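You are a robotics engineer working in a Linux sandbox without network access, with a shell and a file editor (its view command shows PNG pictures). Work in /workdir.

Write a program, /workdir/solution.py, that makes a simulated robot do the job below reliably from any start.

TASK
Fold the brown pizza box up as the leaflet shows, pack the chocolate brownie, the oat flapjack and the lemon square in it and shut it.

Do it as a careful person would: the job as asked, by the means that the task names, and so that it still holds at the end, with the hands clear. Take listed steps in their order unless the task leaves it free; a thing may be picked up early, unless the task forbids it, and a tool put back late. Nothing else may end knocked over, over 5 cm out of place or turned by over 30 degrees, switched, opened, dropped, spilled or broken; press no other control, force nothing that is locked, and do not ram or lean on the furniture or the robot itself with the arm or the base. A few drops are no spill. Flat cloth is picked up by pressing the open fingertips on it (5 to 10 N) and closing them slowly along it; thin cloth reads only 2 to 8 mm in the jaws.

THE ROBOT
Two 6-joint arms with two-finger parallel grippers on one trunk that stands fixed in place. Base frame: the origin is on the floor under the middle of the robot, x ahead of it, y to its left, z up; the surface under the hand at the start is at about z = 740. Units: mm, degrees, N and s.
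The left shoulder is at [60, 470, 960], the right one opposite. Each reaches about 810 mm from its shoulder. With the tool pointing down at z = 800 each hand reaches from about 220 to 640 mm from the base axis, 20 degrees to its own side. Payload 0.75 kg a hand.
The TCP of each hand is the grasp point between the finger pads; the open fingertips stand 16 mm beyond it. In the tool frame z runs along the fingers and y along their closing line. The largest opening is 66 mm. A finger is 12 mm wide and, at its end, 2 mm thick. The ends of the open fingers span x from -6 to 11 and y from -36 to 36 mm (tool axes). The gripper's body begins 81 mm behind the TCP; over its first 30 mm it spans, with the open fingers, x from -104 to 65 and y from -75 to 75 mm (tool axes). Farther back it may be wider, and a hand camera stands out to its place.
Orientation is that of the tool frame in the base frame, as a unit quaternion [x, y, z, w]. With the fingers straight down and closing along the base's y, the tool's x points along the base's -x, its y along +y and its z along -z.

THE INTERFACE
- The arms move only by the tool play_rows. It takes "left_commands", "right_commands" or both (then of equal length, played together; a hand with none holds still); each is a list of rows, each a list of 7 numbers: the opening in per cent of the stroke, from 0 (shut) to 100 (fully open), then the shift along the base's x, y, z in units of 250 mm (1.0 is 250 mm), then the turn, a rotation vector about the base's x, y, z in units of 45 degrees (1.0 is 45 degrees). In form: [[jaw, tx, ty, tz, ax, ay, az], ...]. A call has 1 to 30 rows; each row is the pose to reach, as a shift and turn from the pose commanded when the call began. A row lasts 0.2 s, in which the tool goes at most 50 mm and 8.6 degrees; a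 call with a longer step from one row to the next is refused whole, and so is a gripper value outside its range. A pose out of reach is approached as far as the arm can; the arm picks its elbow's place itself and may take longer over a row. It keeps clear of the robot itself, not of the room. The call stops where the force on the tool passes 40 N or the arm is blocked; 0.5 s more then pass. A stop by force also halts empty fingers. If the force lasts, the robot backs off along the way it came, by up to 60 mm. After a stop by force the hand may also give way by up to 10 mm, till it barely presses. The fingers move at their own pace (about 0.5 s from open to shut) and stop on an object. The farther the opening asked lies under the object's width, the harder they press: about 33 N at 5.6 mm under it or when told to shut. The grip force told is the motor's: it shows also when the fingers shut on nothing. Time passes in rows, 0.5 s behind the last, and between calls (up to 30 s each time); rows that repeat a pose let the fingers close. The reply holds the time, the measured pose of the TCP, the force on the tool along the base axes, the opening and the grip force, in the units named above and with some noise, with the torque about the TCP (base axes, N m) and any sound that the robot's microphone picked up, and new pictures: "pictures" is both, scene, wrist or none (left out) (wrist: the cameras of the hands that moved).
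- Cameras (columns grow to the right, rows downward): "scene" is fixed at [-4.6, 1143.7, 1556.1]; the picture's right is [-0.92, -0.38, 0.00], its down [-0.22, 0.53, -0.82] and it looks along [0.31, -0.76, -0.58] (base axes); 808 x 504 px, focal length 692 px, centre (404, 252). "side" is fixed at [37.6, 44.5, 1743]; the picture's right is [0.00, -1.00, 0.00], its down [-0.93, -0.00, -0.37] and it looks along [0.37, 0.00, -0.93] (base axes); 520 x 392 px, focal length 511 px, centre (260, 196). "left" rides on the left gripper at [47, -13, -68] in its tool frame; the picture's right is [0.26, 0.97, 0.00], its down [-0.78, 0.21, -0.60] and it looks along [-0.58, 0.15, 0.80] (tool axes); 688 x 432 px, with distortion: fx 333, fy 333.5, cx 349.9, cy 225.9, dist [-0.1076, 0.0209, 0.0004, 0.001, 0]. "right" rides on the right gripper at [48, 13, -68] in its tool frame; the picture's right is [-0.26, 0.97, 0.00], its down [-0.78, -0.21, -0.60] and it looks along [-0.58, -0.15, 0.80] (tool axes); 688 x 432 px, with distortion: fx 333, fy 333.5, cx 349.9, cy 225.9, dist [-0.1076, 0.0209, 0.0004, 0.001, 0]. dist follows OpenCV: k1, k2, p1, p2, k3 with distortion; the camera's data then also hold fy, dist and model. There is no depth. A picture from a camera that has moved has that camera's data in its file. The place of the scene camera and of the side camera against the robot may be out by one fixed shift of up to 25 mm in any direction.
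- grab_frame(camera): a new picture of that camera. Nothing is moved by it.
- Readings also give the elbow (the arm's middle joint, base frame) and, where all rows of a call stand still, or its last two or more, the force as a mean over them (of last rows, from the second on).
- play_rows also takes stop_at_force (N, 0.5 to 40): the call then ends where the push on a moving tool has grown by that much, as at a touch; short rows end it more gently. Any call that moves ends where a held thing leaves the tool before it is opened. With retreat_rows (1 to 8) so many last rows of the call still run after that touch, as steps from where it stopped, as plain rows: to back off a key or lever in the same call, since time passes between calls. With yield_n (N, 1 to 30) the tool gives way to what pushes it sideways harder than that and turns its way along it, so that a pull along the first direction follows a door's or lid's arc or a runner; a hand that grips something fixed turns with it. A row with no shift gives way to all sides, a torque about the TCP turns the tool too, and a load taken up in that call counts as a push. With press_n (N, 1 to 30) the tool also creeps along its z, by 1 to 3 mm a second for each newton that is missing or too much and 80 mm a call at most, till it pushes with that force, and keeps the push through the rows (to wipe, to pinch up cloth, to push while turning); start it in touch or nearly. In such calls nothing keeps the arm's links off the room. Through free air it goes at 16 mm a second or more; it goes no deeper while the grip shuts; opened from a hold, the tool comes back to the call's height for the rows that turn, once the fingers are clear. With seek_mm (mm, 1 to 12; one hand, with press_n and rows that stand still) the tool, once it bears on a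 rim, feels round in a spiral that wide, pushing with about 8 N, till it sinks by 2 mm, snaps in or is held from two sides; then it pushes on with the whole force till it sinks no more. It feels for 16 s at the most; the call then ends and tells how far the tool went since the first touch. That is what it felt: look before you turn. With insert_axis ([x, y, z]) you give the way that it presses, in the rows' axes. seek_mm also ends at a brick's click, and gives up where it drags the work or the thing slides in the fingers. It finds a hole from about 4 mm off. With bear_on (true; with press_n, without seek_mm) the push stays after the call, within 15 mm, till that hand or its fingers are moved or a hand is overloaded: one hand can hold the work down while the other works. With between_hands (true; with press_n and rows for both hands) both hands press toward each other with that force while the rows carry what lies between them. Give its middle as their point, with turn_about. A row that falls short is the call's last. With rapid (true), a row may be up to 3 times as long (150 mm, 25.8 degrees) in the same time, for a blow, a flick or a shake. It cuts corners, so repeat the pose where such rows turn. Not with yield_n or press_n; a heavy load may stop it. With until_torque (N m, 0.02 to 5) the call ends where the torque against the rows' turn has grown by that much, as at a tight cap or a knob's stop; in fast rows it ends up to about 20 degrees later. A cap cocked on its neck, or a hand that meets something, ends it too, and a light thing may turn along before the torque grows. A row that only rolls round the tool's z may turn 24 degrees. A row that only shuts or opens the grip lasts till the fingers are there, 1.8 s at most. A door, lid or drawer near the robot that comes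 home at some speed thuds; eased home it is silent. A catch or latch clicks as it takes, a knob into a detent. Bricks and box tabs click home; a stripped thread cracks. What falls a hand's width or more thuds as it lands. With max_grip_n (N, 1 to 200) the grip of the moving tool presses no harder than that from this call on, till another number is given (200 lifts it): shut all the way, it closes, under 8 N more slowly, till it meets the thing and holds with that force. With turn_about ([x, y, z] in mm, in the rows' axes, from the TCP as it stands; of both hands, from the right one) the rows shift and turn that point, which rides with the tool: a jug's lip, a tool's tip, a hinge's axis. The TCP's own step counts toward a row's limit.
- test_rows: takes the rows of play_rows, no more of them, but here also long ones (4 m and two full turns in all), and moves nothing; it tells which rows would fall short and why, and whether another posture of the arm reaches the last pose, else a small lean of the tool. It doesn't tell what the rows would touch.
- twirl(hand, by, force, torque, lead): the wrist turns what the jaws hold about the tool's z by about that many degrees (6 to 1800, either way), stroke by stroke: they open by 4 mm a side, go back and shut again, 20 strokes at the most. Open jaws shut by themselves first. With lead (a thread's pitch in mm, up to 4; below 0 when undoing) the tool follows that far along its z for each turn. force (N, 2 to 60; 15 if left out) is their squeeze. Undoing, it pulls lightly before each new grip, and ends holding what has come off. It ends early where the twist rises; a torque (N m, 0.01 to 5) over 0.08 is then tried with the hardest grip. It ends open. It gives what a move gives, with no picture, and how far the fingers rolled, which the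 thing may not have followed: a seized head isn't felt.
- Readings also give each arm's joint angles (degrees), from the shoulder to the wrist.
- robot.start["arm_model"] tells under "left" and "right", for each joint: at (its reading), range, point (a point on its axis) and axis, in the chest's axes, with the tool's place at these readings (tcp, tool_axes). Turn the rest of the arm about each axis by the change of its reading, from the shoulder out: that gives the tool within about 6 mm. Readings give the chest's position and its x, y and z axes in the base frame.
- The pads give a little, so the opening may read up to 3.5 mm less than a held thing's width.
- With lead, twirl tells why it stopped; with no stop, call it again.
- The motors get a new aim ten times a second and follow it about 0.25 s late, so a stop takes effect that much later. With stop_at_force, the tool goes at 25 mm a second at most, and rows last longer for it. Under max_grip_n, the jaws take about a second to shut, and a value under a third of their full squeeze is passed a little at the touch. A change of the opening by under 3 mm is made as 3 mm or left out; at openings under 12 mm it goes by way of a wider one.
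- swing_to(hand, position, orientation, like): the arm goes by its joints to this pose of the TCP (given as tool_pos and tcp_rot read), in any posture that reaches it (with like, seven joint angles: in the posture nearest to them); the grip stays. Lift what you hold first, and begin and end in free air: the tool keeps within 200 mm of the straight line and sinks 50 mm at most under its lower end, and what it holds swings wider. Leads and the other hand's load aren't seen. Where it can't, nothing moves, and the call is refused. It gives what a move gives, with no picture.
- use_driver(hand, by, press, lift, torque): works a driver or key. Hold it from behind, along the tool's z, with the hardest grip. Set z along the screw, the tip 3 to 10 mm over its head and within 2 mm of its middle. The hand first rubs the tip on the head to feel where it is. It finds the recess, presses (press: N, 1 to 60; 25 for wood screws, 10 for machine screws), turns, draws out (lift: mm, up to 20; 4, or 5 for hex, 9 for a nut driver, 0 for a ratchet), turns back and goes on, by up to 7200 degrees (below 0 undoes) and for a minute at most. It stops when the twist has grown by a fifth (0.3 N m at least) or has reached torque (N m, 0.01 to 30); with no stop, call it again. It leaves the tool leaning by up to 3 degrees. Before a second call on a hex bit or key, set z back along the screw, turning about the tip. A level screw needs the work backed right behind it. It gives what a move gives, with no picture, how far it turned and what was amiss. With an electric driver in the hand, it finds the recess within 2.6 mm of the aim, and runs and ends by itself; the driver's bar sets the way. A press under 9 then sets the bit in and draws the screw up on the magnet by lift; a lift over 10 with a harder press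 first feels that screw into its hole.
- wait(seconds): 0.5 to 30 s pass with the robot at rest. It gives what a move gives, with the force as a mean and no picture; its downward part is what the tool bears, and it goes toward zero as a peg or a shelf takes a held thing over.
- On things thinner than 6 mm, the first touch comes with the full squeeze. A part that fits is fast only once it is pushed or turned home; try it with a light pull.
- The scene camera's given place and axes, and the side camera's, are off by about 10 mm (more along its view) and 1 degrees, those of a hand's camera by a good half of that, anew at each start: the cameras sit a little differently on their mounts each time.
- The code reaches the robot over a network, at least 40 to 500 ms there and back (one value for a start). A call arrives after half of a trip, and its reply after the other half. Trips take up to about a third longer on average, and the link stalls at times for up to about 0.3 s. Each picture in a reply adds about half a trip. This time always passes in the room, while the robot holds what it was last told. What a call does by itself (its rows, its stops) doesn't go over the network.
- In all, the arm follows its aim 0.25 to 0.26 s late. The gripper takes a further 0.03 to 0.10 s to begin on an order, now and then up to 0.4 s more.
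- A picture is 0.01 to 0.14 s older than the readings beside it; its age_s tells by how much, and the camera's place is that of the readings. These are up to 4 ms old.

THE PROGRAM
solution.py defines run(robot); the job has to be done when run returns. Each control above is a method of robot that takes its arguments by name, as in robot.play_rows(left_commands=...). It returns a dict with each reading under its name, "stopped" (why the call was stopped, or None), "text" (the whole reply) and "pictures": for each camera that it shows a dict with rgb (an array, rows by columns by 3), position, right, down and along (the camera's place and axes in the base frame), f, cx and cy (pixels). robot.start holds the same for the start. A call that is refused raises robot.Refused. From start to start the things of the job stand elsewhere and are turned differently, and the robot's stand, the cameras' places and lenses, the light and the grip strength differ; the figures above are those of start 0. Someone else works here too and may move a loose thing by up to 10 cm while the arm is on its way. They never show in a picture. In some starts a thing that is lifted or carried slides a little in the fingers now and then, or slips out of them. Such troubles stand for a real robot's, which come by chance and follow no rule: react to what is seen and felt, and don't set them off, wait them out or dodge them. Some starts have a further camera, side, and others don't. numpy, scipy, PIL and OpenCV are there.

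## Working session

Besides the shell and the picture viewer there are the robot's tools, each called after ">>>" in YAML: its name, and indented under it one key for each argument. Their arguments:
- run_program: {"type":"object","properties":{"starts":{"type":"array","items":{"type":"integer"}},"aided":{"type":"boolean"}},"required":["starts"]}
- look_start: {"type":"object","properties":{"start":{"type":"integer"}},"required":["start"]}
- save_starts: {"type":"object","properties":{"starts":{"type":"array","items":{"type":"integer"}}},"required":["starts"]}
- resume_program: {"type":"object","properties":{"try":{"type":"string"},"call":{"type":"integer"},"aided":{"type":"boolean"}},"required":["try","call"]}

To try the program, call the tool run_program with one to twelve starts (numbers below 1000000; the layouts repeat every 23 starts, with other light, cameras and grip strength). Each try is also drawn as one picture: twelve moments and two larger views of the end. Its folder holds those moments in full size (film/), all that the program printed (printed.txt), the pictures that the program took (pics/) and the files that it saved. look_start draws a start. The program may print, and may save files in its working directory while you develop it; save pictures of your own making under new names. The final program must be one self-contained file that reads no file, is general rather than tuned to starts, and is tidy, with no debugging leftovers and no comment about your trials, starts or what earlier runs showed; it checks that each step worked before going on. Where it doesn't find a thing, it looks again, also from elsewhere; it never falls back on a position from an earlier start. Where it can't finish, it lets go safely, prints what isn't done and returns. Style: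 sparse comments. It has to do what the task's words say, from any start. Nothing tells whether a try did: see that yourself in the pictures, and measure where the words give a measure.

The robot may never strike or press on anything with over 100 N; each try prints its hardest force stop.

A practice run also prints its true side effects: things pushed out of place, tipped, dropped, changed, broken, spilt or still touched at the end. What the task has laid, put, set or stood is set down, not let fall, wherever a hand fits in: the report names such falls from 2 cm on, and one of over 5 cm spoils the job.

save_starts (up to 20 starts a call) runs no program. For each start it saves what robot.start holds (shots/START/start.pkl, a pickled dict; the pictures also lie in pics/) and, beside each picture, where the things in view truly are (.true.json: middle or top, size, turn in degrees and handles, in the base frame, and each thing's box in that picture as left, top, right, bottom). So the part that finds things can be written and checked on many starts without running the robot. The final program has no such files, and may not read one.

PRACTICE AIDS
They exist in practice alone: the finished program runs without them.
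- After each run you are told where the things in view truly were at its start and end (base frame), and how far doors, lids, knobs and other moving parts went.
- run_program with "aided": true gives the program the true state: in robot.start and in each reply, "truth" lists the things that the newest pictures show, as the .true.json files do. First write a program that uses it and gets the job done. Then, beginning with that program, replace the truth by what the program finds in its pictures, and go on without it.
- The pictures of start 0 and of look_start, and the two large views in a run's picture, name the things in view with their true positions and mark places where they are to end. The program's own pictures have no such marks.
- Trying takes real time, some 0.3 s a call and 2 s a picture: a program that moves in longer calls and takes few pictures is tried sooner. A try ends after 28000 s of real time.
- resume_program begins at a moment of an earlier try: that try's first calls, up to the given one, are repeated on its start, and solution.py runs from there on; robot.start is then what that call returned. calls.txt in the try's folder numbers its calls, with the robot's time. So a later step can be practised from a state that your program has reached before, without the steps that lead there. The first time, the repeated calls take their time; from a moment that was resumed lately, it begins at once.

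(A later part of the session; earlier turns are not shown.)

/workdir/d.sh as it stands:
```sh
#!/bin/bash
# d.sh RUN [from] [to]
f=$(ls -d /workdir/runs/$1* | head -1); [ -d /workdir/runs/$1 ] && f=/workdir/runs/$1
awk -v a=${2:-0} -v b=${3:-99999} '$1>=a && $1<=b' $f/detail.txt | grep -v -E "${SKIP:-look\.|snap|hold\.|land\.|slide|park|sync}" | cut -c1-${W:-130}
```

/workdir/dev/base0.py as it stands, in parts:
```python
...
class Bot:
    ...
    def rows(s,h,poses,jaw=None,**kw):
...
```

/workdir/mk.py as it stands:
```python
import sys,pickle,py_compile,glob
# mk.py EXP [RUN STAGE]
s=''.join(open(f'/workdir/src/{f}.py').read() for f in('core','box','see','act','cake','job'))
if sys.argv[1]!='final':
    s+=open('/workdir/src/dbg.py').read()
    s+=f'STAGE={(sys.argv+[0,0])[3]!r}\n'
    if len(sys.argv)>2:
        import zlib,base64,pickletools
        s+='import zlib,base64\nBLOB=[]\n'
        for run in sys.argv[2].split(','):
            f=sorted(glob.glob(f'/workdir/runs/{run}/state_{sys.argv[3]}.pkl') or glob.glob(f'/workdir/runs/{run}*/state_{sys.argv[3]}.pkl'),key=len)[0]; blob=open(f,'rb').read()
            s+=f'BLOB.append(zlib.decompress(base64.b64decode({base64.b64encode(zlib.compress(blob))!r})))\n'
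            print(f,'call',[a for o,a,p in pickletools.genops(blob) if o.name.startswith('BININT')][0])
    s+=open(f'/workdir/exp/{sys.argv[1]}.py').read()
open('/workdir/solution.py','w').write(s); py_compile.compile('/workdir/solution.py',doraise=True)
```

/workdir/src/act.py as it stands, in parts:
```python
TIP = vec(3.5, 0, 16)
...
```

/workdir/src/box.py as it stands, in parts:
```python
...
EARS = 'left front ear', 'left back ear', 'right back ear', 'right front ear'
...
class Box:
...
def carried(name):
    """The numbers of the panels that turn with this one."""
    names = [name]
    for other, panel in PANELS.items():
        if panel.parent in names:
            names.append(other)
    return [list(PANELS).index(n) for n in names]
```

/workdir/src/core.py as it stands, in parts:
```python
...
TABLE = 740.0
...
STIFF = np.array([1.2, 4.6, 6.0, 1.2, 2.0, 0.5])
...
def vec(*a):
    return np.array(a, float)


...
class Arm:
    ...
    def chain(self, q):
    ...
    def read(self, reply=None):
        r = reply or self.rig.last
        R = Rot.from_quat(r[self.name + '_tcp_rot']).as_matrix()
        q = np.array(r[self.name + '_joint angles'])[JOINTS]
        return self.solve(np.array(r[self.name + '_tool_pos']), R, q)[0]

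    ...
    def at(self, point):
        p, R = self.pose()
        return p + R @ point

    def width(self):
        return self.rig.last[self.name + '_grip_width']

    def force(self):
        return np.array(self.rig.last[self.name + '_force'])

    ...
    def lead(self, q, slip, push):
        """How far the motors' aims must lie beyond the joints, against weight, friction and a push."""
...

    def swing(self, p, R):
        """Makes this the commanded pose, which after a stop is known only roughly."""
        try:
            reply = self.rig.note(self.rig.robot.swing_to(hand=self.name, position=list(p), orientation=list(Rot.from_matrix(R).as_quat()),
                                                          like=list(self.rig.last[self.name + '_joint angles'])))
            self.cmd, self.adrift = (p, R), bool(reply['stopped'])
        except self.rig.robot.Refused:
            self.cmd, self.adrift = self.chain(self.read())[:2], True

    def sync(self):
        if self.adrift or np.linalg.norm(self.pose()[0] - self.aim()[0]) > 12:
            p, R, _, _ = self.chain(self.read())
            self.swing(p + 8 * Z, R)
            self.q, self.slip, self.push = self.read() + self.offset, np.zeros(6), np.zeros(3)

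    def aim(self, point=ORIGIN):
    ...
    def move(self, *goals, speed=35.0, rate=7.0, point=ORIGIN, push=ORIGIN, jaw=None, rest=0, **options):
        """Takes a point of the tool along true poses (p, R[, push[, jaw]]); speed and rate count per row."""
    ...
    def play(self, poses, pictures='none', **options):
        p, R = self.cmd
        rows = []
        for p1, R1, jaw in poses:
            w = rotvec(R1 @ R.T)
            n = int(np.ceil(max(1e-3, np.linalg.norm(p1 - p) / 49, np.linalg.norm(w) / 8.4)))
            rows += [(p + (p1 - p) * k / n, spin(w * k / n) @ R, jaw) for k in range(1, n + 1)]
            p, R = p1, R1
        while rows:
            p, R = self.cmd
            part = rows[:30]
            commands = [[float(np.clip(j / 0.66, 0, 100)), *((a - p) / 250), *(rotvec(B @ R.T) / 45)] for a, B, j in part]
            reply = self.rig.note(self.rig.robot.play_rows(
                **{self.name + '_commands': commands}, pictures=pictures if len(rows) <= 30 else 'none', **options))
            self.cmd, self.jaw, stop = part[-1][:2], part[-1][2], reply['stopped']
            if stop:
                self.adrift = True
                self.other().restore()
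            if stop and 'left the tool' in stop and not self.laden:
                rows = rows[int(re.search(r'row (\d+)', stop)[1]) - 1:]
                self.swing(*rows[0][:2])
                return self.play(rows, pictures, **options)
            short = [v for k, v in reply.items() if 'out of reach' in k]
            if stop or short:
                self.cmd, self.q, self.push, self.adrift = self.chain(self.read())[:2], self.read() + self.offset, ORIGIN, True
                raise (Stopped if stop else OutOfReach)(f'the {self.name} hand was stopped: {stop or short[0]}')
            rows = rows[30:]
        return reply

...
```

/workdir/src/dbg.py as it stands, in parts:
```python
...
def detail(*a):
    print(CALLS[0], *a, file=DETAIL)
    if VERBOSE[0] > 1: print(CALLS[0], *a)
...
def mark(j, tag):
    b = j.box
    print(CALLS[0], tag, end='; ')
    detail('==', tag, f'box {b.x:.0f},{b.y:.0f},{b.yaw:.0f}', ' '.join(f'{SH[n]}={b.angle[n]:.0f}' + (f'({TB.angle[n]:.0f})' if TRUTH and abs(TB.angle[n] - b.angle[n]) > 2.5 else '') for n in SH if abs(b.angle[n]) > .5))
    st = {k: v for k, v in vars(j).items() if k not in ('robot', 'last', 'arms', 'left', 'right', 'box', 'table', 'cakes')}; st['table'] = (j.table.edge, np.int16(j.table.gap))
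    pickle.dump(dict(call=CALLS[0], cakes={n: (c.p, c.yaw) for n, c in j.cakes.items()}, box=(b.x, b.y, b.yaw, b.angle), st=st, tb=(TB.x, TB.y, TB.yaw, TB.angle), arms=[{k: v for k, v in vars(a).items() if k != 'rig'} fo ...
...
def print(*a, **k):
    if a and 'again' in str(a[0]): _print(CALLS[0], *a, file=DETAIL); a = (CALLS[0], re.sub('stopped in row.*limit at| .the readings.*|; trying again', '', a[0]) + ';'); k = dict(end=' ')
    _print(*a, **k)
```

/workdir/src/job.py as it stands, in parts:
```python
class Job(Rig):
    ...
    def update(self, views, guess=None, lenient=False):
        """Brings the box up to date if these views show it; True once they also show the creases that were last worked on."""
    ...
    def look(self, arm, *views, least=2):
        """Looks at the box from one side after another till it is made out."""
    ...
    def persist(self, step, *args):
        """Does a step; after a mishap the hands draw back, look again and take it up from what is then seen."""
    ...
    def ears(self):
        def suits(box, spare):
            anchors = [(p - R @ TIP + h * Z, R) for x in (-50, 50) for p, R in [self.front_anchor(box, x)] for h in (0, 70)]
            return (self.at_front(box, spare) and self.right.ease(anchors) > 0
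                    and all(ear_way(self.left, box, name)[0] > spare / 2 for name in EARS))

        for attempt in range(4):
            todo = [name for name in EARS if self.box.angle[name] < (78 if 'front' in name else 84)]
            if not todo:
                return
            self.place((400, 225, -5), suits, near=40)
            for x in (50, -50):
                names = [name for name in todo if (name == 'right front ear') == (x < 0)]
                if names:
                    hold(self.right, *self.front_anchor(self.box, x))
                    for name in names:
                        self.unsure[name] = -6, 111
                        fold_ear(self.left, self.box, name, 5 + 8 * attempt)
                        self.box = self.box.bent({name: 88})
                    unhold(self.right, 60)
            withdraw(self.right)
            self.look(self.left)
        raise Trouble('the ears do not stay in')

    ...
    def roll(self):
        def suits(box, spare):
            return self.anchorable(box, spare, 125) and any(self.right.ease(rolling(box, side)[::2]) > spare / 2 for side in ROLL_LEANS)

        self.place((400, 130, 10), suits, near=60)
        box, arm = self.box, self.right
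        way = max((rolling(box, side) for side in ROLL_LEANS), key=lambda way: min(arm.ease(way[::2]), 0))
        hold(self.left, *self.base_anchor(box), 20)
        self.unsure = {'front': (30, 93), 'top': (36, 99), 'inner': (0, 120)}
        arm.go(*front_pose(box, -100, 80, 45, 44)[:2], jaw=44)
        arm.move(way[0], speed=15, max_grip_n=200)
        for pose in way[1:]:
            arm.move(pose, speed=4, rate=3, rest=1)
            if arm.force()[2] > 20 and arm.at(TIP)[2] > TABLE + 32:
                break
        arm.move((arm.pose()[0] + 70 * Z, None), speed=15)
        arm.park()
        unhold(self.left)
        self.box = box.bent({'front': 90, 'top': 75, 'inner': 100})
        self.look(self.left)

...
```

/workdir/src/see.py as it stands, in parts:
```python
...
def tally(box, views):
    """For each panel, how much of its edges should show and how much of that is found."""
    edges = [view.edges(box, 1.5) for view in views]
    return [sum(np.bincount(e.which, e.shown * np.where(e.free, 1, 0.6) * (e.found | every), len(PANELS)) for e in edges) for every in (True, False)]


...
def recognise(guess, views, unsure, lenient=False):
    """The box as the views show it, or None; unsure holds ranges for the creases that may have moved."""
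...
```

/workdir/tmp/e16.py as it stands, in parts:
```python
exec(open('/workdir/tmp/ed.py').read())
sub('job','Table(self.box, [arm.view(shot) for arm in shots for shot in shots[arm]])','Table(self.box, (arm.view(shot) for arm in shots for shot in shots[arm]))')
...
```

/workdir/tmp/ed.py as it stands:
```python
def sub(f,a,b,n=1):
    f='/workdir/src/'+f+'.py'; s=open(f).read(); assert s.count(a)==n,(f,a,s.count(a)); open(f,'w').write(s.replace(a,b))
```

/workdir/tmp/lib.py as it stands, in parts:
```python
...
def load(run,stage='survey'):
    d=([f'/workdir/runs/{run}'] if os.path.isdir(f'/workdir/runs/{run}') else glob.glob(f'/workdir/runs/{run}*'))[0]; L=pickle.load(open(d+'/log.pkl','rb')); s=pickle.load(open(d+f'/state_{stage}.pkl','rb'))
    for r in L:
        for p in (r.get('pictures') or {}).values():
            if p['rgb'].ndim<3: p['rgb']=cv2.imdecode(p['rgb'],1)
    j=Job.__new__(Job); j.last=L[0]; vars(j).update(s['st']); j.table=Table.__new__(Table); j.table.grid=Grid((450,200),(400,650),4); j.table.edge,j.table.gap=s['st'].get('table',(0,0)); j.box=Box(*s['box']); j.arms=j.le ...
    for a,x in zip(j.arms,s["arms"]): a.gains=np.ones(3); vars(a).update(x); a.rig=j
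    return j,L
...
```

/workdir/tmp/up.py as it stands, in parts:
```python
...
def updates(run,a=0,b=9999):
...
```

```bash
cd /workdir; cat > tmp/cm.py <<'E'
import sys,pickle,numpy as np
exec(open('/workdir/tmp/lib.py').read())
def infer(a,e):
    q=a.read(e); p,R,P,A=a.chain(q)
    tau=np.cross(A,p-P)@e[a.name+'_force']/1000+A@e[a.name+'_wrist_torque']
    return q,tau
for run in sys.argv[1:]:
    d=f'/workdir/runs/{run}'; L=pickle.load(open(d+'/log.pkl','rb')); s=pickle.load(open(d+'/state_survey.pkl','rb'))
    calls={e['n']:e for e in L if 'who' in e and 'follow' not in e}
    for k,name in enumerate(('left','right')):
        a=Arm.__new__(Arm); vars(a).update(s['arms'][k]); rows=[]; err=[]; naive=[]; drift=0
        for f in L:
            if f.get('follow')==name and f['n']>70 and f['n'] in calls:
                e=calls[f['n']]; q,tau=infer(a,e); cmd=f['q']-a.offset+f['lead']
                sag=a.lead(q,np.zeros(6),np.zeros(3))
                rows.append((cmd-q,tau,sag))
                err.append(a.chain(q+sag-tau/STIFF)[0]-a.chain(cmd)[0]); naive.append(a.chain(q)[0]-a.chain(cmd)[0])
        err,naive=np.array(err),np.array(naive); rows=np.array(rows)
        print(run,name,len(err),'med',np.median(err,0),'p90',np.percentile(abs(err),90,0),'naive',np.median(naive,0),np.percentile(abs(naive),90,0))
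        print('   fit',[np.linalg.lstsq(np.c_[-rows[:,1,j]/STIFF[j],rows[:,2,j]],rows[:,0,j],rcond=None)[0].round(2).tolist() for j in range(6)])
E
python3 tmp/cm.py 109_start56 109_start54 109_start57 106_start47
```

```text
109_start56 left 396 med [0.37 0.35 0.47] p90 [5.01 4.15 7.25] naive [-1.31  1.07 -4.26] [ 6.89  5.49 16.57]
   fit [[0.49, 0.0], [1.08, 1.07], [1.16, 0.97], [0.68, 0.0], [-0.02, 0.0], [0.54, 0.0]]
109_start56 right 127 med [ 0.95 -0.1   2.6 ] p90 [12.36  5.87 11.25] naive [-1.43 -3.61 -8.03] [ 6.18  8.64 28.89]
   fit [[-0.02, 0.0], [1.15, 0.96], [0.98, 0.86], [0.87, 0.0], [0.13, 0.0], [-0.19, 0.0]]
109_start54 left 412 med [ 0.02 -0.21  0.15] p90 [4.69 4.85 7.15] naive [-1.56  0.78 -5.14] [ 6.86  5.34 16.32]
   fit [[0.42, 0.0], [1.05, 1.05], [1.27, 1.1], [0.67, 0.0], [0.01, 0.0], [0.34, 0.0]]
109_start54 right 128 med [ 0.41 -0.65  2.62] p90 [13.49  6.65 11.36] naive [-2.57 -4.17 -9.71] [ 6.53  8.97 29.55]
   fit [[-0.03, 0.0], [1.16, 0.89], [1.05, 1.04], [0.9, 0.0], [0.1, 0.0], [-0.22, 0.0]]
109_start57 left 439 med [0.31 0.54 0.52] p90 [4.74 4.48 6.57] naive [-1.49  1.18 -4.36] [ 6.13  5.82 17.23]
   fit [[0.38, 0.0], [1.03, 0.97], [1.15, 1.18], [0.7, 0.0], [0.0, 0.0], [0.61, 0.0]]
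109_start57 right 126 med [ 1.31 -0.22  2.45] p90 [11.16  5.47 11.62] naive [-2.71 -3.75 -8.84] [ 5.9   7.88 28.15]
   fit [[0.05, 0.0], [1.17, 0.98], [0.97, 0.8], [0.78, 0.0], [0.13, 0.0], [0.04, 0.0]]
106_start47 left 427 med [-0.14  0.08  0.24] p90 [4.84 4.52 7.38] naive [-1.81  0.71 -4.77] [ 6.64  5.08 17.23]
   fit [[0.46, 0.0], [1.05, 1.07], [1.16, 1.06], [0.72, 0.0], [-0.03, 0.0], [0.51, 0.0]]
106_start47 right 119 med [0.68 0.17 3.01] p90 [14.1   7.03 12.59] naive [-1.96 -3.69 -8.71] [ 6.06  8.5  29.07]
   fit [[0.05, 0.0], [1.2, 0.99], [1.07, 0.9], [0.83, 0.0], [0.1, 0.0], [-0.23, 0.0]]
```

```bash
cd /workdir; cat > tmp/cm.py <<'E'
import sys,pickle,numpy as np
exec(open('/workdir/tmp/lib.py').read())
M=vec(0,1.1,1.1,0,0,0)
for run in sys.argv[1:]:
    d=f'/workdir/runs/{run}'; L=pickle.load(open(d+'/log.pkl','rb')); s=pickle.load(open(d+'/state_survey.pkl','rb'))
    calls={e['n']:e for e in L if 'who' in e and 'follow' not in e}
    a=Arm.__new__(Arm); vars(a).update(s['arms'][1]); out=[]
    for f in L:
        if f.get('follow')=='right' and f['n'] in calls and calls[f['n']]['who'][-2:]==['roll','move']:
            e=calls[f['n']]; q=a.read(e); p,R,P,A=a.chain(q)
            tau=np.cross(A,p-P)@e['right_force']/1000+A@e['right_wrist_torque']
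            cmd=f['q']-a.offset+f['lead']; sag=a.lead(q,np.zeros(6),np.zeros(3))
            out.append(int(round((a.chain(q+sag-M*tau/STIFF)[0]-a.chain(cmd)[0])[2])))
    print(run,*out)
E
python3 tmp/cm.py 109_start56 109_start55 109_start61 106_start46; grep -A3 -E "^(11[1-4]|40[2-4]) " runs/106_start46/calls.txt | head -14 | cut -c1-60 | tr '\n' ';'
```

```text
109_start56 5 5 8 6 8 9 9 11 6 7 -17 2 -16 -6 -4 -7
109_start55 6 6 5 5 4 11 9 11 9 8 -10 -13 -15 -3 1 -8 5 5 4 5 8 11 11 6 6 26 -5 25 0 13 7 31 5 4 5 6 7 9 8 7 18 25 4 26 -1 16 11 26 6 9 8 7 8 12 9 0 20 10 -2 24 -1 11 11 18 4 8 9 10 6 11 12 9 11 11 -16 -2 -17 0 -1 -12
109_start61 5 4 6 7 8 13 8 5 18 26 -7 22 -6 18 6 26 5 7 7 5 7 11 7 6 9 -3 -8 0 -16 5 -7 -10
106_start46 5 5 6 6 5 9 12 -1 12 9 -14 -2 -10 6 -16 -9 5 7 6 10 7 7 8 8 -3 7 -9 -2 -9 -13 -10 -9
111 240.6 s play_rows;112 246.2 s play_rows;113 247.0 s play_rows;114 247.9 s swing_to;115 249.0 s play_rows;116 279.6 s wait;117 282.8 s play_rows;--;402 1008.4 s play_rows;403 1009.2 s play_rows;404 1010.0 s swing_to;405 1010.8 s play_rows;406 1012.5 s play_rows;407 1014.0 s play_rows;
```

```bash
cd /workdir; cat > tmp/e18.py <<'E'
exec(open('/workdir/tmp/ed.py').read())
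sub('core','''    def swing(self, p, R):
        """Makes this the commanded pose, which after a stop is known only roughly."""''','''    def swing(self, p, R, height=None):
        """Makes this the commanded pose, which after a stop is known only roughly: it is where the hand was before it sagged."""''')
sub('core','''            self.cmd, self.adrift = self.chain(self.read())[:2], True

    def sync''','''            p, R, _, _ = self.chain(self.read())
            self.cmd, self.adrift = (vec(*p[:2], height or p[2]), R), True

    def sync''')
sub('core','''self.swing(*rows[0][:2])''','''self.swing(*rows[0][:2], (self.chain(self.q - self.offset)[0] + rows[0][0] - rows[-1][0])[2])''')
sub('job','''        for pose in way[1:]:
            arm.move(pose, speed=4, rate=3, rest=1)
            if arm.force()[2] > 20 and arm.at(TIP)[2] > TABLE + 32:
                break
''','''        for pose in way[1:-4]:
            arm.move(pose, speed=4, rate=3, rest=1)
            if arm.force()[2] > 20 and arm.at(TIP)[2] > TABLE + 32:
                break
        else:
            for _ in range(4):
                for pose in way[-4:-1]:
                    arm.move(pose, speed=4, rate=3, rest=3)
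                if arm.width() < 11:
                    break
            arm.move(way[-1], speed=4, rate=3, rest=1)
''')
E
python3 tmp/e18.py; SKIP='snap|hold\.|park|sync|gaze|slide\.(move|go)|hover|leave|peek.go|wait' W=130 ./d.sh 109_start61 195 294 | grep -E "see|RFE|again|==" | cut -c1-130
```

```text
196 sweep.rock.move l[73 19  9] F[-10   6   5] w66/0 T 432,177,-1 RS=92 RFE=-31 RBE=-32
198 see1 None 438,175,-1 RS=81(92) RFE=-7(-31) RBE=-7(-32)
200 see2 None 438,175,-1 RS=81(92) RFE=-7(-31) RBE=-7(-32)
200 see2 None 438,175,-1 RS=81(92) RFE=-7(-31) RBE=-7(-32)
202 see3 None 438,175,-1 RS=81(92) RFE=-7(-31) RBE=-7(-32)
202 see3 None 438,175,-1 RS=81(92) RFE=-7(-31) RBE=-7(-32)
204 see3 False 432,175,-1 RS=81(92) RFE=-7(-31) RBE=-7(-32)
206 see3 None 432,175,-1 RS=81(92) RFE=-7(-31) RBE=-7(-32)
206 see3 None 432,175,-1 RS=81(92) RFE=-7(-31) RBE=-7(-32)
208 see3 None 432,175,-1 RS=81(92) RFE=-7(-31) RBE=-7(-32)
208 see3 None 432,175,-1 RS=81(92) RFE=-7(-31) RBE=-7(-32)
210 see3 False 431,176,-1 RS=81(92) RFE=-8(-31) RBE=-4(-32)
212 see3 False 431,176,-1 RS=81(92) RFE=-8(-31) RBE=-3(-32)
214 see3 True 432,176,-1 RS=92(92) RFE=-8(-31) RBE=-3(-32)
215 == sides box 432,176,-1 LS=87 RS=92 LFE=-12 RFE=-8(-31) LBE=-13 RBE=-3(-32)
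225 see2 None 400,220,0 RFE=-8(-31) RBE=-3(-32)
225 see2 None 400,220,0 RFE=-8(-31) RBE=-3(-32)
227 see3 True 399,217,-1 RFE=-9(-31) RBE=-3(-32)
258 ears.fold_ear.move l[  94 -127   43] F[ 6 -4 16] w36/0 RS=75 FW=-2 RFE=-22
259 ears.fold_ear.move l[  96 -130   44] F[-6  5 13] w0/26 T 400,220,-1 z6 t4 RS=81 FW=4 BW=-2 RFE=-5
260 ears.fold_ear.move l[ 44 -81  27] F[ 11 -10  -5] w0/26 T 400,220,-1 RS=92 FW=-0 BW=0 RFE=-12
273 see2 True 401,219,-1 LFE=90(91) RFE=-11(-12) LBE=92(92) RBE=93(91)
281 ears.fold_ear.move l[ 47 -80  28] F[ 13 -11  -6] w2/34 T 400,221,-1 FW=-1 RFE=99
282 ears.fold_ear.move l[ 65 -53  29] F[-11   5   3] w2/33 T 398,222,0 RS=88 IW=1 RFE=151
284 ears.fold_ear.move l[ 48 -85  85] F[-1  0 -5] w26/0 T 398,222,0 RS=89 RFE=91
294 see2 True 398,220,-1 RFE=88(91)
294 == ears box 398,220,-1 LS=89 RS=89 LFE=89 RFE=88(91) LBE=93 RBE=92
```

```bash
cd /workdir; cat tmp/up.py; python3 mk.py b >/dev/null; for r in runs/10[5689]_*; do grep -h "== sides" $r/detail.txt | grep -oE "[LR][FB]E=-?[0-9]+\(-?[0-9]+\)" | tr '\n' ' '; done
```

```text
exec(open('/workdir/tmp/lib.py').read())
def updates(run,a=0,b=9999):
    L=pickle.load(open(f'/workdir/runs/{run}/log.pkl','rb')); pics=[]
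    sf=sorted(glob.glob(f'/workdir/runs/{run}/state_*.pkl'))[0]; gains={x['name']:x.get('gains',np.ones(3)) for x in pickle.load(open(sf,'rb'))['arms']}
    for r in L:
        if r.get('pictures') and set(r['pictures'])&{'left','right'} and 'who' in r: pics.append(r['pictures'])
        if 'update' in r and a<=r['update']['n']<=b:
            u=r['update']; V=[]
            for P,(p,R) in zip(pics[-len(u['views']):],u['views']):
                h=list(P)[0]; V.append(View(dict(P[h],rgb=cv2.imdecode(P[h]['rgb'],1)),p,R,gains[h],h))
            yield u,V
RBE=-7(-12) LFE=-7(-13) RBE=-7(-23) RBE=-7(-0) RBE=-7(0) LFE=-7(-13) LBE=-4(0) RBE=-7(-4) RBE=-7(-12) RFE=-8(-31) RBE=-3(-32) 
```

```bash
cd /workdir; cat > tmp/ea.py <<'E'
exec(open('/workdir/tmp/up.py').read())
for run in sys.argv[1:]:
    T=open(f'/workdir/runs/{run}/detail.txt').read().split('\n')
    a=int([l for l in T if '== sides' in l][0].split()[0]); b=int([l for l in T if 'fold_ear' in l][0].split()[0])
    for u,V in updates(run,a,b):
        g=Box(*u['before']); t=time.time()
        uns={e:(-45,9) for e in EARS}
        box=recognise(g,V,uns)
        if box:
            shown,found=tally(box,V)
            print(run,len(V),' '.join(f"{g.angle[e]:.0f}>{box.angle[e]:.0f}({u['truth'][3][e]:.0f}){'' if found[carried(e)].sum()>max(7,.6*shown[carried(e)].sum()) else '?'}" for e in EARS),f'{time.time()-t:.1f}s')
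        else: print(run,len(V),None)
E
python3 tmp/ea.py $(cd runs; ls -d 109_* 106_* 105_start3[4789]) 2>&1 | cut -c1-110
```

```text
105_start34 1 None
105_start37 1 None
105_start37 2 -7>-12(-13) -13>-14(-13) -1>-1(0) 1>1(0) 8.9s
105_start38 2 1>-0(0) -1>-1(0) -7>-24(-23) -23>-23(-23) 9.0s
106_start46 2 -11>-10(-12) -13>-13(-12) -1>-1(0) 0>0(0) 8.8s
106_start50 2 -6>-5(-6) -7>-7(-6) -2>-2(-0) -0>-0(-0) 8.7s
106_start52 2 -1>-1(-0) -1>-2(-0) -1>-1(0) 0>0(0) 8.4s
106_start67 1 -9>-18(-10)? -10>-18(-10)? -7>-18(-8)? -7>-6(-7) 4.1s
106_start67 2 -9>-9(-10) -10>-11(-10) -7>-8(-8) -7>-7(-7) 8.8s
109_start53 1 None
109_start55 1 None
109_start55 2 -12>-12(-13) -15>-14(-13) -7>-13(-12) -11>-12(-12) 8.6s
109_start56 1 None
109_start61 2 -12>-12(-13) -13>-14(-13) -3>-33(-32) -8>-31(-31) 8.1s
109_start61 2 -12>-12(-13) -13>-14(-13) -3>-33(-32) -8>-31(-31) 8.2s
109_start61 3 -12>-12(-13) -13>-14(-13) -3>-33(-32) -8>-30(-31) 12.5s
```

```bash
cd /workdir; cat > tmp/e19.py <<'E'
exec(open('/workdir/tmp/ed.py').read())
sub('job','''        for attempt in range(4):
            todo = [name for name in EARS''','''        self.unsure = {name: (-45, 9) for name in EARS if self.box.angle[name] < 20}
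        self.look(self.left)
        for attempt in range(4):
            todo = [name for name in EARS''')
sub('job',"self.unsure[name] = -6, 111","self.unsure[name] = -30, 111")
E
python3 tmp/e19.py; cat > exp/u.py <<'E'
STEPS='survey sides ears front_wall wall_top double_wall'.split()
VERBOSE[0]=0
@guard
def run(j):
    for s in STEPS: j.persist(getattr(j,s)); mark(j,s)
E
python3 mk.py u
```

```text
(no output)
```

>>> run_program:
  starts: [55,61,53,51,67]
  aided: true

```text
start 55: the program ran to its end; ended at 1035 s after 354 calls; force stops 0; side effects: none; picture: runs/110_start55/film.png
truly, at the start (base frame, mm): brown pizza box middle [468.0, 246.0, 741.0], turned -13.0 degrees; chocolate brownie middle [461.0, -99.0, 758.0], turned -126.0 degrees; brown pizza box inside top [468.0, 248.0, 743.0], turned -13.0 degrees; oat flapjack middle [521.0, -152.0, 757.0], turned -136.0 degrees; lemon square middle [580.0, -206.0, 757.0], turned -129.0 degrees; white serving board middle [521.0, -152.0, 744.0], turned -132.0 degrees; brown pizza box left side middle [362.0, 270.0, 741.0], turned to 0.0 degrees (shut 90.0, open 0.0); brown pizza box inner wall middle [431.0, 83.0, 741.0], turned to 0.0 degrees (shut 90.0, open 0.0); brown pizza box left front ear middle [337.0, 158.0, 741.0], turned to -0.0 degrees (shut 90.0, open 0.0); brown pizza box wall top middle [437.0, 109.0, 741.0], turned to -0.0 degrees (shut 90.0, open 0.0); brown pizza box front wall middle [443.0, 136.0, 741.0], turned to -0.0 degrees (shut 90.0, open 0.0); brown pizza box left back ear middle [388.0, 380.0, 741.0], turned to 0.0 degrees (shut 90.0, open 0.0); brown pizza box back wall middle [493.0, 357.0, 741.0], turned to -0.0 degrees (shut 90.0, open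 0.0); brown pizza box right side middle [573.0, 222.0, 741.0], turned to 0.0 degrees (shut 90.0, open 0.0); brown pizza box right front ear middle [548.0, 110.0, 741.0], turned to -0.0 degrees (shut 90.0, open 0.0); brown pizza box right back ear middle [598.0, 332.0, 741.0], turned to 0.0 degrees (shut 90.0, open 0.0)
truly, at the end (base frame, mm): brown pizza box middle [408.0, 128.0, 742.0], turned 10.0 degrees; chocolate brownie middle [461.0, -99.0, 758.0], turned -126.0 degrees; brown pizza box inside top [407.0, 130.0, 743.0], turned 10.0 degrees; oat flapjack middle [521.0, -152.0, 757.0], turned -136.0 degrees; lemon square middle [580.0, -206.0, 757.0], turned -129.0 degrees; brown pizza box left back ear middle [337.0, 202.0, 766.0], turned to 91.0 degrees (shut 90.0, open 0.0); brown pizza box right back ear middle [450.0, 222.0, 766.0], turned to 89.8 degrees (shut 90.0, open 0.0); brown pizza box back wall middle [388.0, 240.0, 742.0], turned to -0.2 degrees (shut 90.0, open 0.0); brown pizza box left side middle [324.0, 114.0, 766.0], turned to 89.2 degrees (shut 90.0, open 0.0); brown pizza box right side middle [491.0, 142.0, 766.0], turned to 89.2 degrees (shut 90.0, open 0.0); brown pizza box wall top middle [422.0, 43.0, 790.0], turned to 90.2 degrees (shut 90.0, open 0.0); brown pizza box inner wall middle [422.0, 47.0, 766.0], turned to 89.0 degrees (shut 90.0, open 0.0); brown pizza box front wall middle [423.0, 40.0, 766.0], turned to 89.4 degrees (shut 90.0, open 0.0); brown pizza box left front ear middle [368.0, 34.0, 766.0], turned to 89.6 degrees (shut 90.0, open 0.0); brown pizza box lid middle [370.0, 346.0, 741.0], turned to 0.1 degrees (shut 90.0, open 0.0); brown pizza box right front ear middle [477.0, 53.0, 766.0], turned to 89.6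 degrees (shut 90.0, open 0.0)
truly, parts that move: brown pizza box left side turns from 90 (shut) to 0 (open) degrees: 0 at the start, 0 to 143.1 on the way, 89.2 at the end; brown pizza box inner wall turns from 90 (shut) to 0 (open) degrees: 0 at the start, 0 to 105.1 on the way, 89 at the end; brown pizza box left front ear turns from 90 (shut) to 0 (open) degrees: -0 at the start, -14.6 to 154.7 on the way, 89.6 at the end; brown pizza box wall top turns from 90 (shut) to 0 (open) degrees: -0 at the start, -0.3 to 97.4 on the way, 90.2 at the end; brown pizza box front wall turns from 90 (shut) to 0 (open) degrees: -0 at the start, -1.6 to 90.5 on the way, 89.4 at the end; brown pizza box left back ear turns from 90 (shut) to 0 (open) degrees: 0 at the start, -14.9 to 156.5 on the way, 91 at the end; brown pizza box back wall turns from 90 (shut) to 0 (open) degrees: -0 at the start, -0.6 to 0.2 on the way, -0.2 at the end; brown pizza box right side turns from 90 (shut) to 0 (open) degrees: 0 at the start, 0 to 141.5 on the way, 89.2 at the end
68 survey; 179 sides; 225 ears; 285 front_wall; 297 wall_top; 354 double_wall;

start 61: the program ran to its end; ended at 1075 s after 345 calls; force stops 0; side effects: none; picture: runs/110_start61/film.png
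truly, at the start (base frame, mm): brown pizza box middle [392.0, 124.0, 741.0], turned 0.0 degrees; chocolate brownie middle [357.0, -226.0, 758.0], turned -130.0 degrees; brown pizza box inside top [392.0, 126.0, 743.0], turned 0.0 degrees; oat flapjack middle [413.0, -284.0, 757.0], turned -140.0 degrees; lemon square middle [468.0, -342.0, 757.0], turned -133.0 degrees; white serving board middle [413.0, -284.0, 744.0], turned -136.0 degrees; brown pizza box left front ear middle [283.0, 10.0, 741.0], turned to -0.0 degrees (shut 90.0, open 0.0); brown pizza box left side middle [284.0, 125.0, 741.0], turned to 0.0 degrees (shut 90.0, open 0.0); brown pizza box front wall middle [391.0, 11.0, 741.0], turned to -0.0 degrees (shut 90.0, open 0.0); brown pizza box wall top middle [391.0, -17.0, 741.0], turned to -0.0 degrees (shut 90.0, open 0.0); brown pizza box inner wall middle [391.0, -44.0, 741.0], turned to 0.0 degrees (shut 90.0, open 0.0); brown pizza box left back ear middle [285.0, 237.0, 741.0], turned to 0.0 degrees (shut 90.0, open 0.0); brown pizza box right front ear middle [499.0, 8.0, 741.0], turned to -0.0 degrees (shut 90.0, open 0.0); brown pizza box back wall middle [392.0, 237.0, 741.0], turned to -0.0 degrees (shut 90.0, open 0.0); brown pizza box right side middle [500.0, 123.0, 741.0], turned to 0.0 degrees (shut 90.0, open 0.0); brown pizza box right back ear middle [500.0, 236.0, 741.0], turned to 0.0 degrees (shut 90.0, open 0.0)
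truly, at the end (base frame, mm): brown pizza box middle [403.0, 135.0, 742.0], turned 10.0 degrees; chocolate brownie middle [357.0, -226.0, 758.0], turned -130.0 degrees; brown pizza box inside top [402.0, 137.0, 743.0], turned 10.0 degrees; oat flapjack middle [413.0, -284.0, 757.0], turned -140.0 degrees; lemon square middle [468.0, -342.0, 757.0], turned -133.0 degrees; brown pizza box left back ear middle [331.0, 209.0, 766.0], turned to 91.5 degrees (shut 90.0, open 0.0); brown pizza box right back ear middle [444.0, 230.0, 766.0], turned to 90.3 degrees (shut 90.0, open 0.0); brown pizza box back wall middle [383.0, 247.0, 742.0], turned to -0.1 degrees (shut 90.0, open 0.0); brown pizza box left side middle [320.0, 120.0, 766.0], turned to 89.2 degrees (shut 90.0, open 0.0); brown pizza box right side middle [486.0, 150.0, 766.0], turned to 89.2 degrees (shut 90.0, open 0.0); brown pizza box wall top middle [418.0, 51.0, 790.0], turned to 90.1 degrees (shut 90.0, open 0.0); brown pizza box inner wall middle [417.0, 54.0, 766.0], turned to 89.1 degrees (shut 90.0, open 0.0); brown pizza box front wall middle [418.0, 47.0, 766.0], turned to 89.4 degrees (shut 90.0, open 0.0); brown pizza box left front ear middle [364.0, 41.0, 766.0], turned to 89.6 degrees (shut 90.0, open 0.0); brown pizza box right front ear middle [472.0, 61.0, 766.0], turned to 89.6 degrees (shut 90.0, open 0.0); brown pizza box lid middle [363.0, 353.0, 741.0], turned to 0.1 degrees (shut 90.0, open 0.0)
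truly, parts that move: brown pizza box left front ear turns from 90 (shut) to 0 (open) degrees: -0 at the start, -27.6 to 155.2 on the way, 89.6 at the end; brown pizza box left side turns from 90 (shut) to 0 (open) degrees: 0 at the start, 0 to 147.5 on the way, 89.2 at the end; brown pizza box front wall turns from 90 (shut) to 0 (open) degrees: -0 at the start, -1.7 to 90.6 on the way, 89.4 at the end; brown pizza box wall top turns from 90 (shut) to 0 (open) degrees: -0 at the start, -0.3 to 97.5 on the way, 90.1 at the end; brown pizza box inner wall turns from 90 (shut) to 0 (open) degrees: 0 at the start, 0 to 107.5 on the way, 89.1 at the end; brown pizza box left back ear turns from 90 (shut) to 0 (open) degrees: 0 at the start, -27.8 to 156.3 on the way, 91.5 at the end; brown pizza box right front ear turns from 90 (shut) to 0 (open) degrees: -0 at the start, -26.9 to 154.5 on the way, 89.6 at the end; brown pizza box back wall turns from 90 (shut) to 0 (open) degrees: -0 at the start, -0.9 to 0.4 on the way, -0.1 at the end
68 survey; 180 sides; 240 ears; 279 front_wall; 291 wall_top; 345 double_wall;

start 53: the program ran to its end; ended at 1188 s after 452 calls; force stops 0; side effects: none; picture: runs/110_start53/film.png
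truly, at the start (base frame, mm): brown pizza box middle [518.0, 335.0, 741.0], turned -17.0 degrees; chocolate brownie middle [519.0, -2.0, 758.0], turned 121.0 degrees; brown pizza box inside top [518.0, 337.0, 743.0], turned -17.0 degrees; oat flapjack middle [446.0, -35.0, 757.0], turned 111.0 degrees; lemon square middle [373.0, -69.0, 757.0], turned 118.0 degrees; brown pizza box left side middle [414.0, 367.0, 741.0], turned to 0.0 degrees (shut 90.0, open 0.0); brown pizza box left back ear middle [448.0, 475.0, 741.0], turned to 0.0 degrees (shut 90.0, open 0.0); brown pizza box back wall middle [551.0, 444.0, 741.0], turned to -0.0 degrees (shut 90.0, open 0.0); brown pizza box left front ear middle [381.0, 257.0, 741.0], turned to -0.0 degrees (shut 90.0, open 0.0); white serving board middle [446.0, -35.0, 744.0], turned 115.0 degrees; brown pizza box front wall middle [484.0, 227.0, 741.0], turned to -0.0 degrees (shut 90.0, open 0.0); brown pizza box wall top middle [476.0, 201.0, 741.0], turned to -0.0 degrees (shut 90.0, open 0.0); brown pizza box left lid wing middle [490.0, 579.0, 741.0], turned to 0.0 degrees (shut 90.0, open 0.0); brown pizza box right side middle [621.0, 304.0, 741.0], turned to 0.0 degrees (shut 90.0, open 0.0); brown pizza box inner wall middle [468.0, 175.0, 741.0], turned to 0.0 degrees (shut 90.0, open 0.0); brown pizza box lid middle [583.0, 547.0, 741.0], turned to 0.0 degrees (shut 90.0, open 0.0)
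truly, at the end (base frame, mm): brown pizza box middle [379.0, 156.0, 742.0], turned 10.0 degrees; chocolate brownie middle [519.0, -2.0, 758.0], turned 121.0 degrees; brown pizza box inside top [378.0, 157.0, 743.0], turned 10.0 degrees; oat flapjack middle [446.0, -35.0, 757.0], turned 111.0 degrees; lemon square middle [375.0, -61.0, 757.0], turned 119.0 degrees; brown pizza box left back ear middle [308.0, 230.0, 766.0], turned to 90.3 degrees (shut 90.0, open 0.0); brown pizza box right back ear middle [421.0, 250.0, 766.0], turned to 89.3 degrees (shut 90.0, open 0.0); brown pizza box back wall middle [360.0, 267.0, 742.0], turned to -0.2 degrees (shut 90.0, open 0.0); brown pizza box left side middle [296.0, 141.0, 766.0], turned to 89.2 degrees (shut 90.0, open 0.0); brown pizza box right side middle [462.0, 170.0, 766.0], turned to 89.2 degrees (shut 90.0, open 0.0); brown pizza box wall top middle [393.0, 71.0, 790.0], turned to 90.3 degrees (shut 90.0, open 0.0); brown pizza box inner wall middle [393.0, 75.0, 766.0], turned to 88.8 degrees (shut 90.0, open 0.0); brown pizza box front wall middle [394.0, 67.0, 766.0], turned to 89.4 degrees (shut 90.0, open 0.0); brown pizza box left front ear middle [339.0, 62.0, 766.0], turned to 89.6 degrees (shut 90.0, open 0.0); brown pizza box right front ear middle [447.0, 80.0, 766.0], turned to 89.6 degrees (shut 90.0, open 0.0); brown pizza box lid middle [341.0, 374.0, 741.0], turned to 0.1 degrees (shut 90.0, open 0.0)
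truly, parts that move: brown pizza box left side turns from 90 (shut) to 0 (open) degrees: 0 at the start, 0 to 146.1 on the way, 89.2 at the end; brown pizza box left back ear turns from 90 (shut) to 0 (open) degrees: 0 at the start, -23.7 to 155.9 on the way, 90.3 at the end; brown pizza box back wall turns from 90 (shut) to 0 (open) degrees: -0 at the start, -0.4 to 0.4 on the way, -0.2 at the end; brown pizza box left front ear turns from 90 (shut) to 0 (open) degrees: -0 at the start, -23.3 to 155.8 on the way, 89.6 at the end; brown pizza box front wall turns from 90 (shut) to 0 (open) degrees: -0 at the start, -3.2 to 90.5 on the way, 89.4 at the end; brown pizza box wall top turns from 90 (shut) to 0 (open) degrees: -0 at the start, -0.3 to 97.4 on the way, 90.3 at the end; brown pizza box left lid wing turns from 90 (shut) to 0 (open) degrees: 0 at the start, 0 to 0 on the way, 0 at the end; brown pizza box right side turns from 90 (shut) to 0 (open) degrees: 0 at the start, 0 to 142.7 on the way, 89.2 at the end
68 survey; 208 sides; 256 ears; 384 front_wall; 396 wall_top; 452 double_wall;

start 51: the program ran to its end; ended at 1193 s after 433 calls; force stops 0; side effects: none; picture: runs/110_start51/film.png
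truly, at the start (base frame, mm): brown pizza box middle [446.0, 151.0, 741.0], turned -17.0 degrees; chocolate brownie middle [581.0, -244.0, 758.0], turned 31.0 degrees; brown pizza box inside top [446.0, 153.0, 743.0], turned -17.0 degrees; oat flapjack middle [547.0, -172.0, 757.0], turned 21.0 degrees; lemon square middle [513.0, -99.0, 757.0], turned 28.0 degrees; brown pizza box left side middle [343.0, 184.0, 741.0], turned to 0.0 degrees (shut 90.0, open 0.0); white serving board middle [547.0, -172.0, 744.0], turned 25.0 degrees; brown pizza box inner wall middle [396.0, -9.0, 741.0], turned to 0.0 degrees (shut 90.0, open 0.0); brown pizza box left front ear middle [308.0, 74.0, 741.0], turned to -0.0 degrees (shut 90.0, open 0.0); brown pizza box wall top middle [404.0, 17.0, 741.0], turned to -0.0 degrees (shut 90.0, open 0.0); brown pizza box front wall middle [412.0, 43.0, 741.0], turned to -0.0 degrees (shut 90.0, open 0.0); brown pizza box left back ear middle [376.0, 291.0, 741.0], turned to 0.0 degrees (shut 90.0, open 0.0); brown pizza box right front ear middle [514.0, 9.0, 741.0], turned to -0.0 degrees (shut 90.0, open 0.0); brown pizza box back wall middle [480.0, 259.0, 741.0], turned to -0.0 degrees (shut 90.0, open 0.0); brown pizza box right side middle [549.0, 119.0, 741.0], turned to 0.0 degrees (shut 90.0, open 0.0); brown pizza box left lid wing middle [419.0, 395.0, 741.0], turned to 0.0 degrees (shut 90.0, open 0.0)
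truly, at the end (base frame, mm): brown pizza box middle [400.0, 138.0, 742.0], turned 11.0 degrees; chocolate brownie middle [581.0, -244.0, 758.0], turned 31.0 degrees; brown pizza box inside top [400.0, 140.0, 743.0], turned 11.0 degrees; oat flapjack middle [547.0, -172.0, 757.0], turned 21.0 degrees; lemon square middle [513.0, -99.0, 757.0], turned 28.0 degrees; brown pizza box right back ear middle [440.0, 234.0, 766.0], turned to 90.1 degrees (shut 90.0, open 0.0); brown pizza box left back ear middle [327.0, 211.0, 766.0], turned to 90.6 degrees (shut 90.0, open 0.0); brown pizza box back wall middle [378.0, 250.0, 742.0], turned to -0.1 degrees (shut 90.0, open 0.0); brown pizza box right side middle [483.0, 155.0, 766.0], turned to 89.2 degrees (shut 90.0, open 0.0); brown pizza box left side middle [317.0, 122.0, 766.0], turned to 89.2 degrees (shut 90.0, open 0.0); brown pizza box wall top middle [417.0, 54.0, 790.0], turned to 90.4 degrees (shut 90.0, open 0.0); brown pizza box inner wall middle [416.0, 58.0, 766.0], turned to 88.7 degrees (shut 90.0, open 0.0); brown pizza box front wall middle [417.0, 51.0, 766.0], turned to 89.4 degrees (shut 90.0, open 0.0); brown pizza box right front ear middle [471.0, 65.0, 766.0], turned to 89.6 degrees (shut 90.0, open 0.0); brown pizza box left front ear middle [362.0, 44.0, 766.0], turned to 89.6 degrees (shut 90.0, open 0.0); brown pizza box lid middle [357.0, 356.0, 741.0], turned to 0.1 degrees (shut 90.0, open 0.0)
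truly, parts that move: brown pizza box left side turns from 90 (shut) to 0 (open) degrees: 0 at the start, 0 to 147.3 on the way, 89.2 at the end; brown pizza box inner wall turns from 90 (shut) to 0 (open) degrees: 0 at the start, -0.2 to 101.2 on the way, 88.7 at the end; brown pizza box left front ear turns from 90 (shut) to 0 (open) degrees: -0 at the start, -26.9 to 155.2 on the way, 89.6 at the end; brown pizza box wall top turns from 90 (shut) to 0 (open) degrees: -0 at the start, -0.3 to 100.5 on the way, 90.4 at the end; brown pizza box front wall turns from 90 (shut) to 0 (open) degrees: -0 at the start, -2.7 to 90.6 on the way, 89.4 at the end; brown pizza box left back ear turns from 90 (shut) to 0 (open) degrees: 0 at the start, -27.4 to 155.9 on the way, 90.6 at the end; brown pizza box right front ear turns from 90 (shut) to 0 (open) degrees: -0 at the start, -17.5 to 151.3 on the way, 89.6 at the end; brown pizza box back wall turns from 90 (shut) to 0 (open) degrees: -0 at the start, -0.5 to 0.5 on the way, -0.1 at the end
68 survey; 227 sides; 277 ears; 367 front_wall; 379 wall_top; 433 double_wall;

start 67: the program ran to its end; ended at 1187 s after 463 calls; force stops 1, the hardest at 40 N; side effects: none; picture: runs/110_start67/film.png
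truly, at the start (base frame, mm): brown pizza box middle [489.0, 234.0, 741.0], turned -3.0 degrees; chocolate brownie middle [441.0, -72.0, 758.0], turned -152.0 degrees; brown pizza box inside top [490.0, 236.0, 743.0], turned -3.0 degrees; oat flapjack middle [471.0, -146.0, 757.0], turned -162.0 degrees; lemon square middle [501.0, -220.0, 757.0], turned -155.0 degrees; white serving board middle [471.0, -146.0, 744.0], turned -158.0 degrees; brown pizza box left side middle [381.0, 239.0, 741.0], turned to 0.0 degrees (shut 90.0, open 0.0); brown pizza box left front ear middle [376.0, 124.0, 741.0], turned to -0.0 degrees (shut 90.0, open 0.0); brown pizza box inner wall middle [481.0, 66.0, 741.0], turned to 0.0 degrees (shut 90.0, open 0.0); brown pizza box front wall middle [484.0, 121.0, 741.0], turned to -0.0 degrees (shut 90.0, open 0.0); brown pizza box left back ear middle [387.0, 352.0, 741.0], turned to 0.0 degrees (shut 90.0, open 0.0); brown pizza box wall top middle [483.0, 93.0, 741.0], turned to -0.0 degrees (shut 90.0, open 0.0); brown pizza box back wall middle [495.0, 347.0, 741.0], turned to -0.0 degrees (shut 90.0, open 0.0); brown pizza box right side middle [597.0, 229.0, 741.0], turned to 0.0 degrees (shut 90.0, open 0.0); brown pizza box right front ear middle [592.0, 114.0, 741.0], turned to -0.0 degrees (shut 90.0, open 0.0); brown pizza box left lid wing middle [402.0, 463.0, 741.0], turned to 0.0 degrees (shut 90.0, open 0.0)
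truly, at the end (base frame, mm): brown pizza box middle [400.0, 119.0, 742.0], turned 8.0 degrees; chocolate brownie middle [441.0, -72.0, 758.0], turned -152.0 degrees; brown pizza box inside top [400.0, 120.0, 743.0], turned 8.0 degrees; oat flapjack middle [471.0, -146.0, 757.0], turned -162.0 degrees; lemon square middle [501.0, -220.0, 757.0], turned -155.0 degrees; brown pizza box left back ear middle [331.0, 195.0, 766.0], turned to 90.2 degrees (shut 90.0, open 0.0); brown pizza box right back ear middle [445.0, 212.0, 766.0], turned to 89.3 degrees (shut 90.0, open 0.0); brown pizza box back wall middle [384.0, 231.0, 742.0], turned to -0.1 degrees (shut 90.0, open 0.0); brown pizza box left side middle [317.0, 107.0, 766.0], turned to 89.2 degrees (shut 90.0, open 0.0); brown pizza box right side middle [484.0, 131.0, 766.0], turned to 89.2 degrees (shut 90.0, open 0.0); brown pizza box wall top middle [413.0, 34.0, 790.0], turned to 90.3 degrees (shut 90.0, open 0.0); brown pizza box inner wall middle [412.0, 37.0, 766.0], turned to 88.9 degrees (shut 90.0, open 0.0); brown pizza box front wall middle [413.0, 30.0, 766.0], turned to 89.4 degrees (shut 90.0, open 0.0); brown pizza box left front ear middle [358.0, 26.0, 766.0], turned to 89.6 degrees (shut 90.0, open 0.0); brown pizza box right front ear middle [467.0, 42.0, 766.0], turned to 89.6 degrees (shut 90.0, open 0.0); brown pizza box lid middle [369.0, 338.0, 741.0], turned to 0.1 degrees (shut 90.0, open 0.0)
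truly, parts that move: brown pizza box left side turns from 90 (shut) to 0 (open) degrees: 0 at the start, 0 to 147.3 on the way, 89.2 at the end; brown pizza box left front ear turns from 90 (shut) to 0 (open) degrees: -0 at the start, -27 to 155.6 on the way, 89.6 at the end; brown pizza box inner wall turns from 90 (shut) to 0 (open) degrees: 0 at the start, -0.2 to 109 on the way, 88.9 at the end; brown pizza box front wall turns from 90 (shut) to 0 (open) degrees: -0 at the start, -2.5 to 90.6 on the way, 89.4 at the end; brown pizza box left back ear turns from 90 (shut) to 0 (open) degrees: 0 at the start, -27.5 to 155.7 on the way, 90.2 at the end; brown pizza box wall top turns from 90 (shut) to 0 (open) degrees: -0 at the start, -0.3 to 98.9 on the way, 90.3 at the end; brown pizza box back wall turns from 90 (shut) to 0 (open) degrees: -0 at the start, -3 to 0.4 on the way, -0.1 at the end; brown pizza box right side turns from 90 (shut) to 0 (open) degrees: 0 at the start, 0 to 140.5 on the way, 89.2 at the end
68 survey; 208 sides; 257 ears; 357 front_wall; 369 wall_top; 402 the right hand was stopped:  40 N; 463 double_wall;
```

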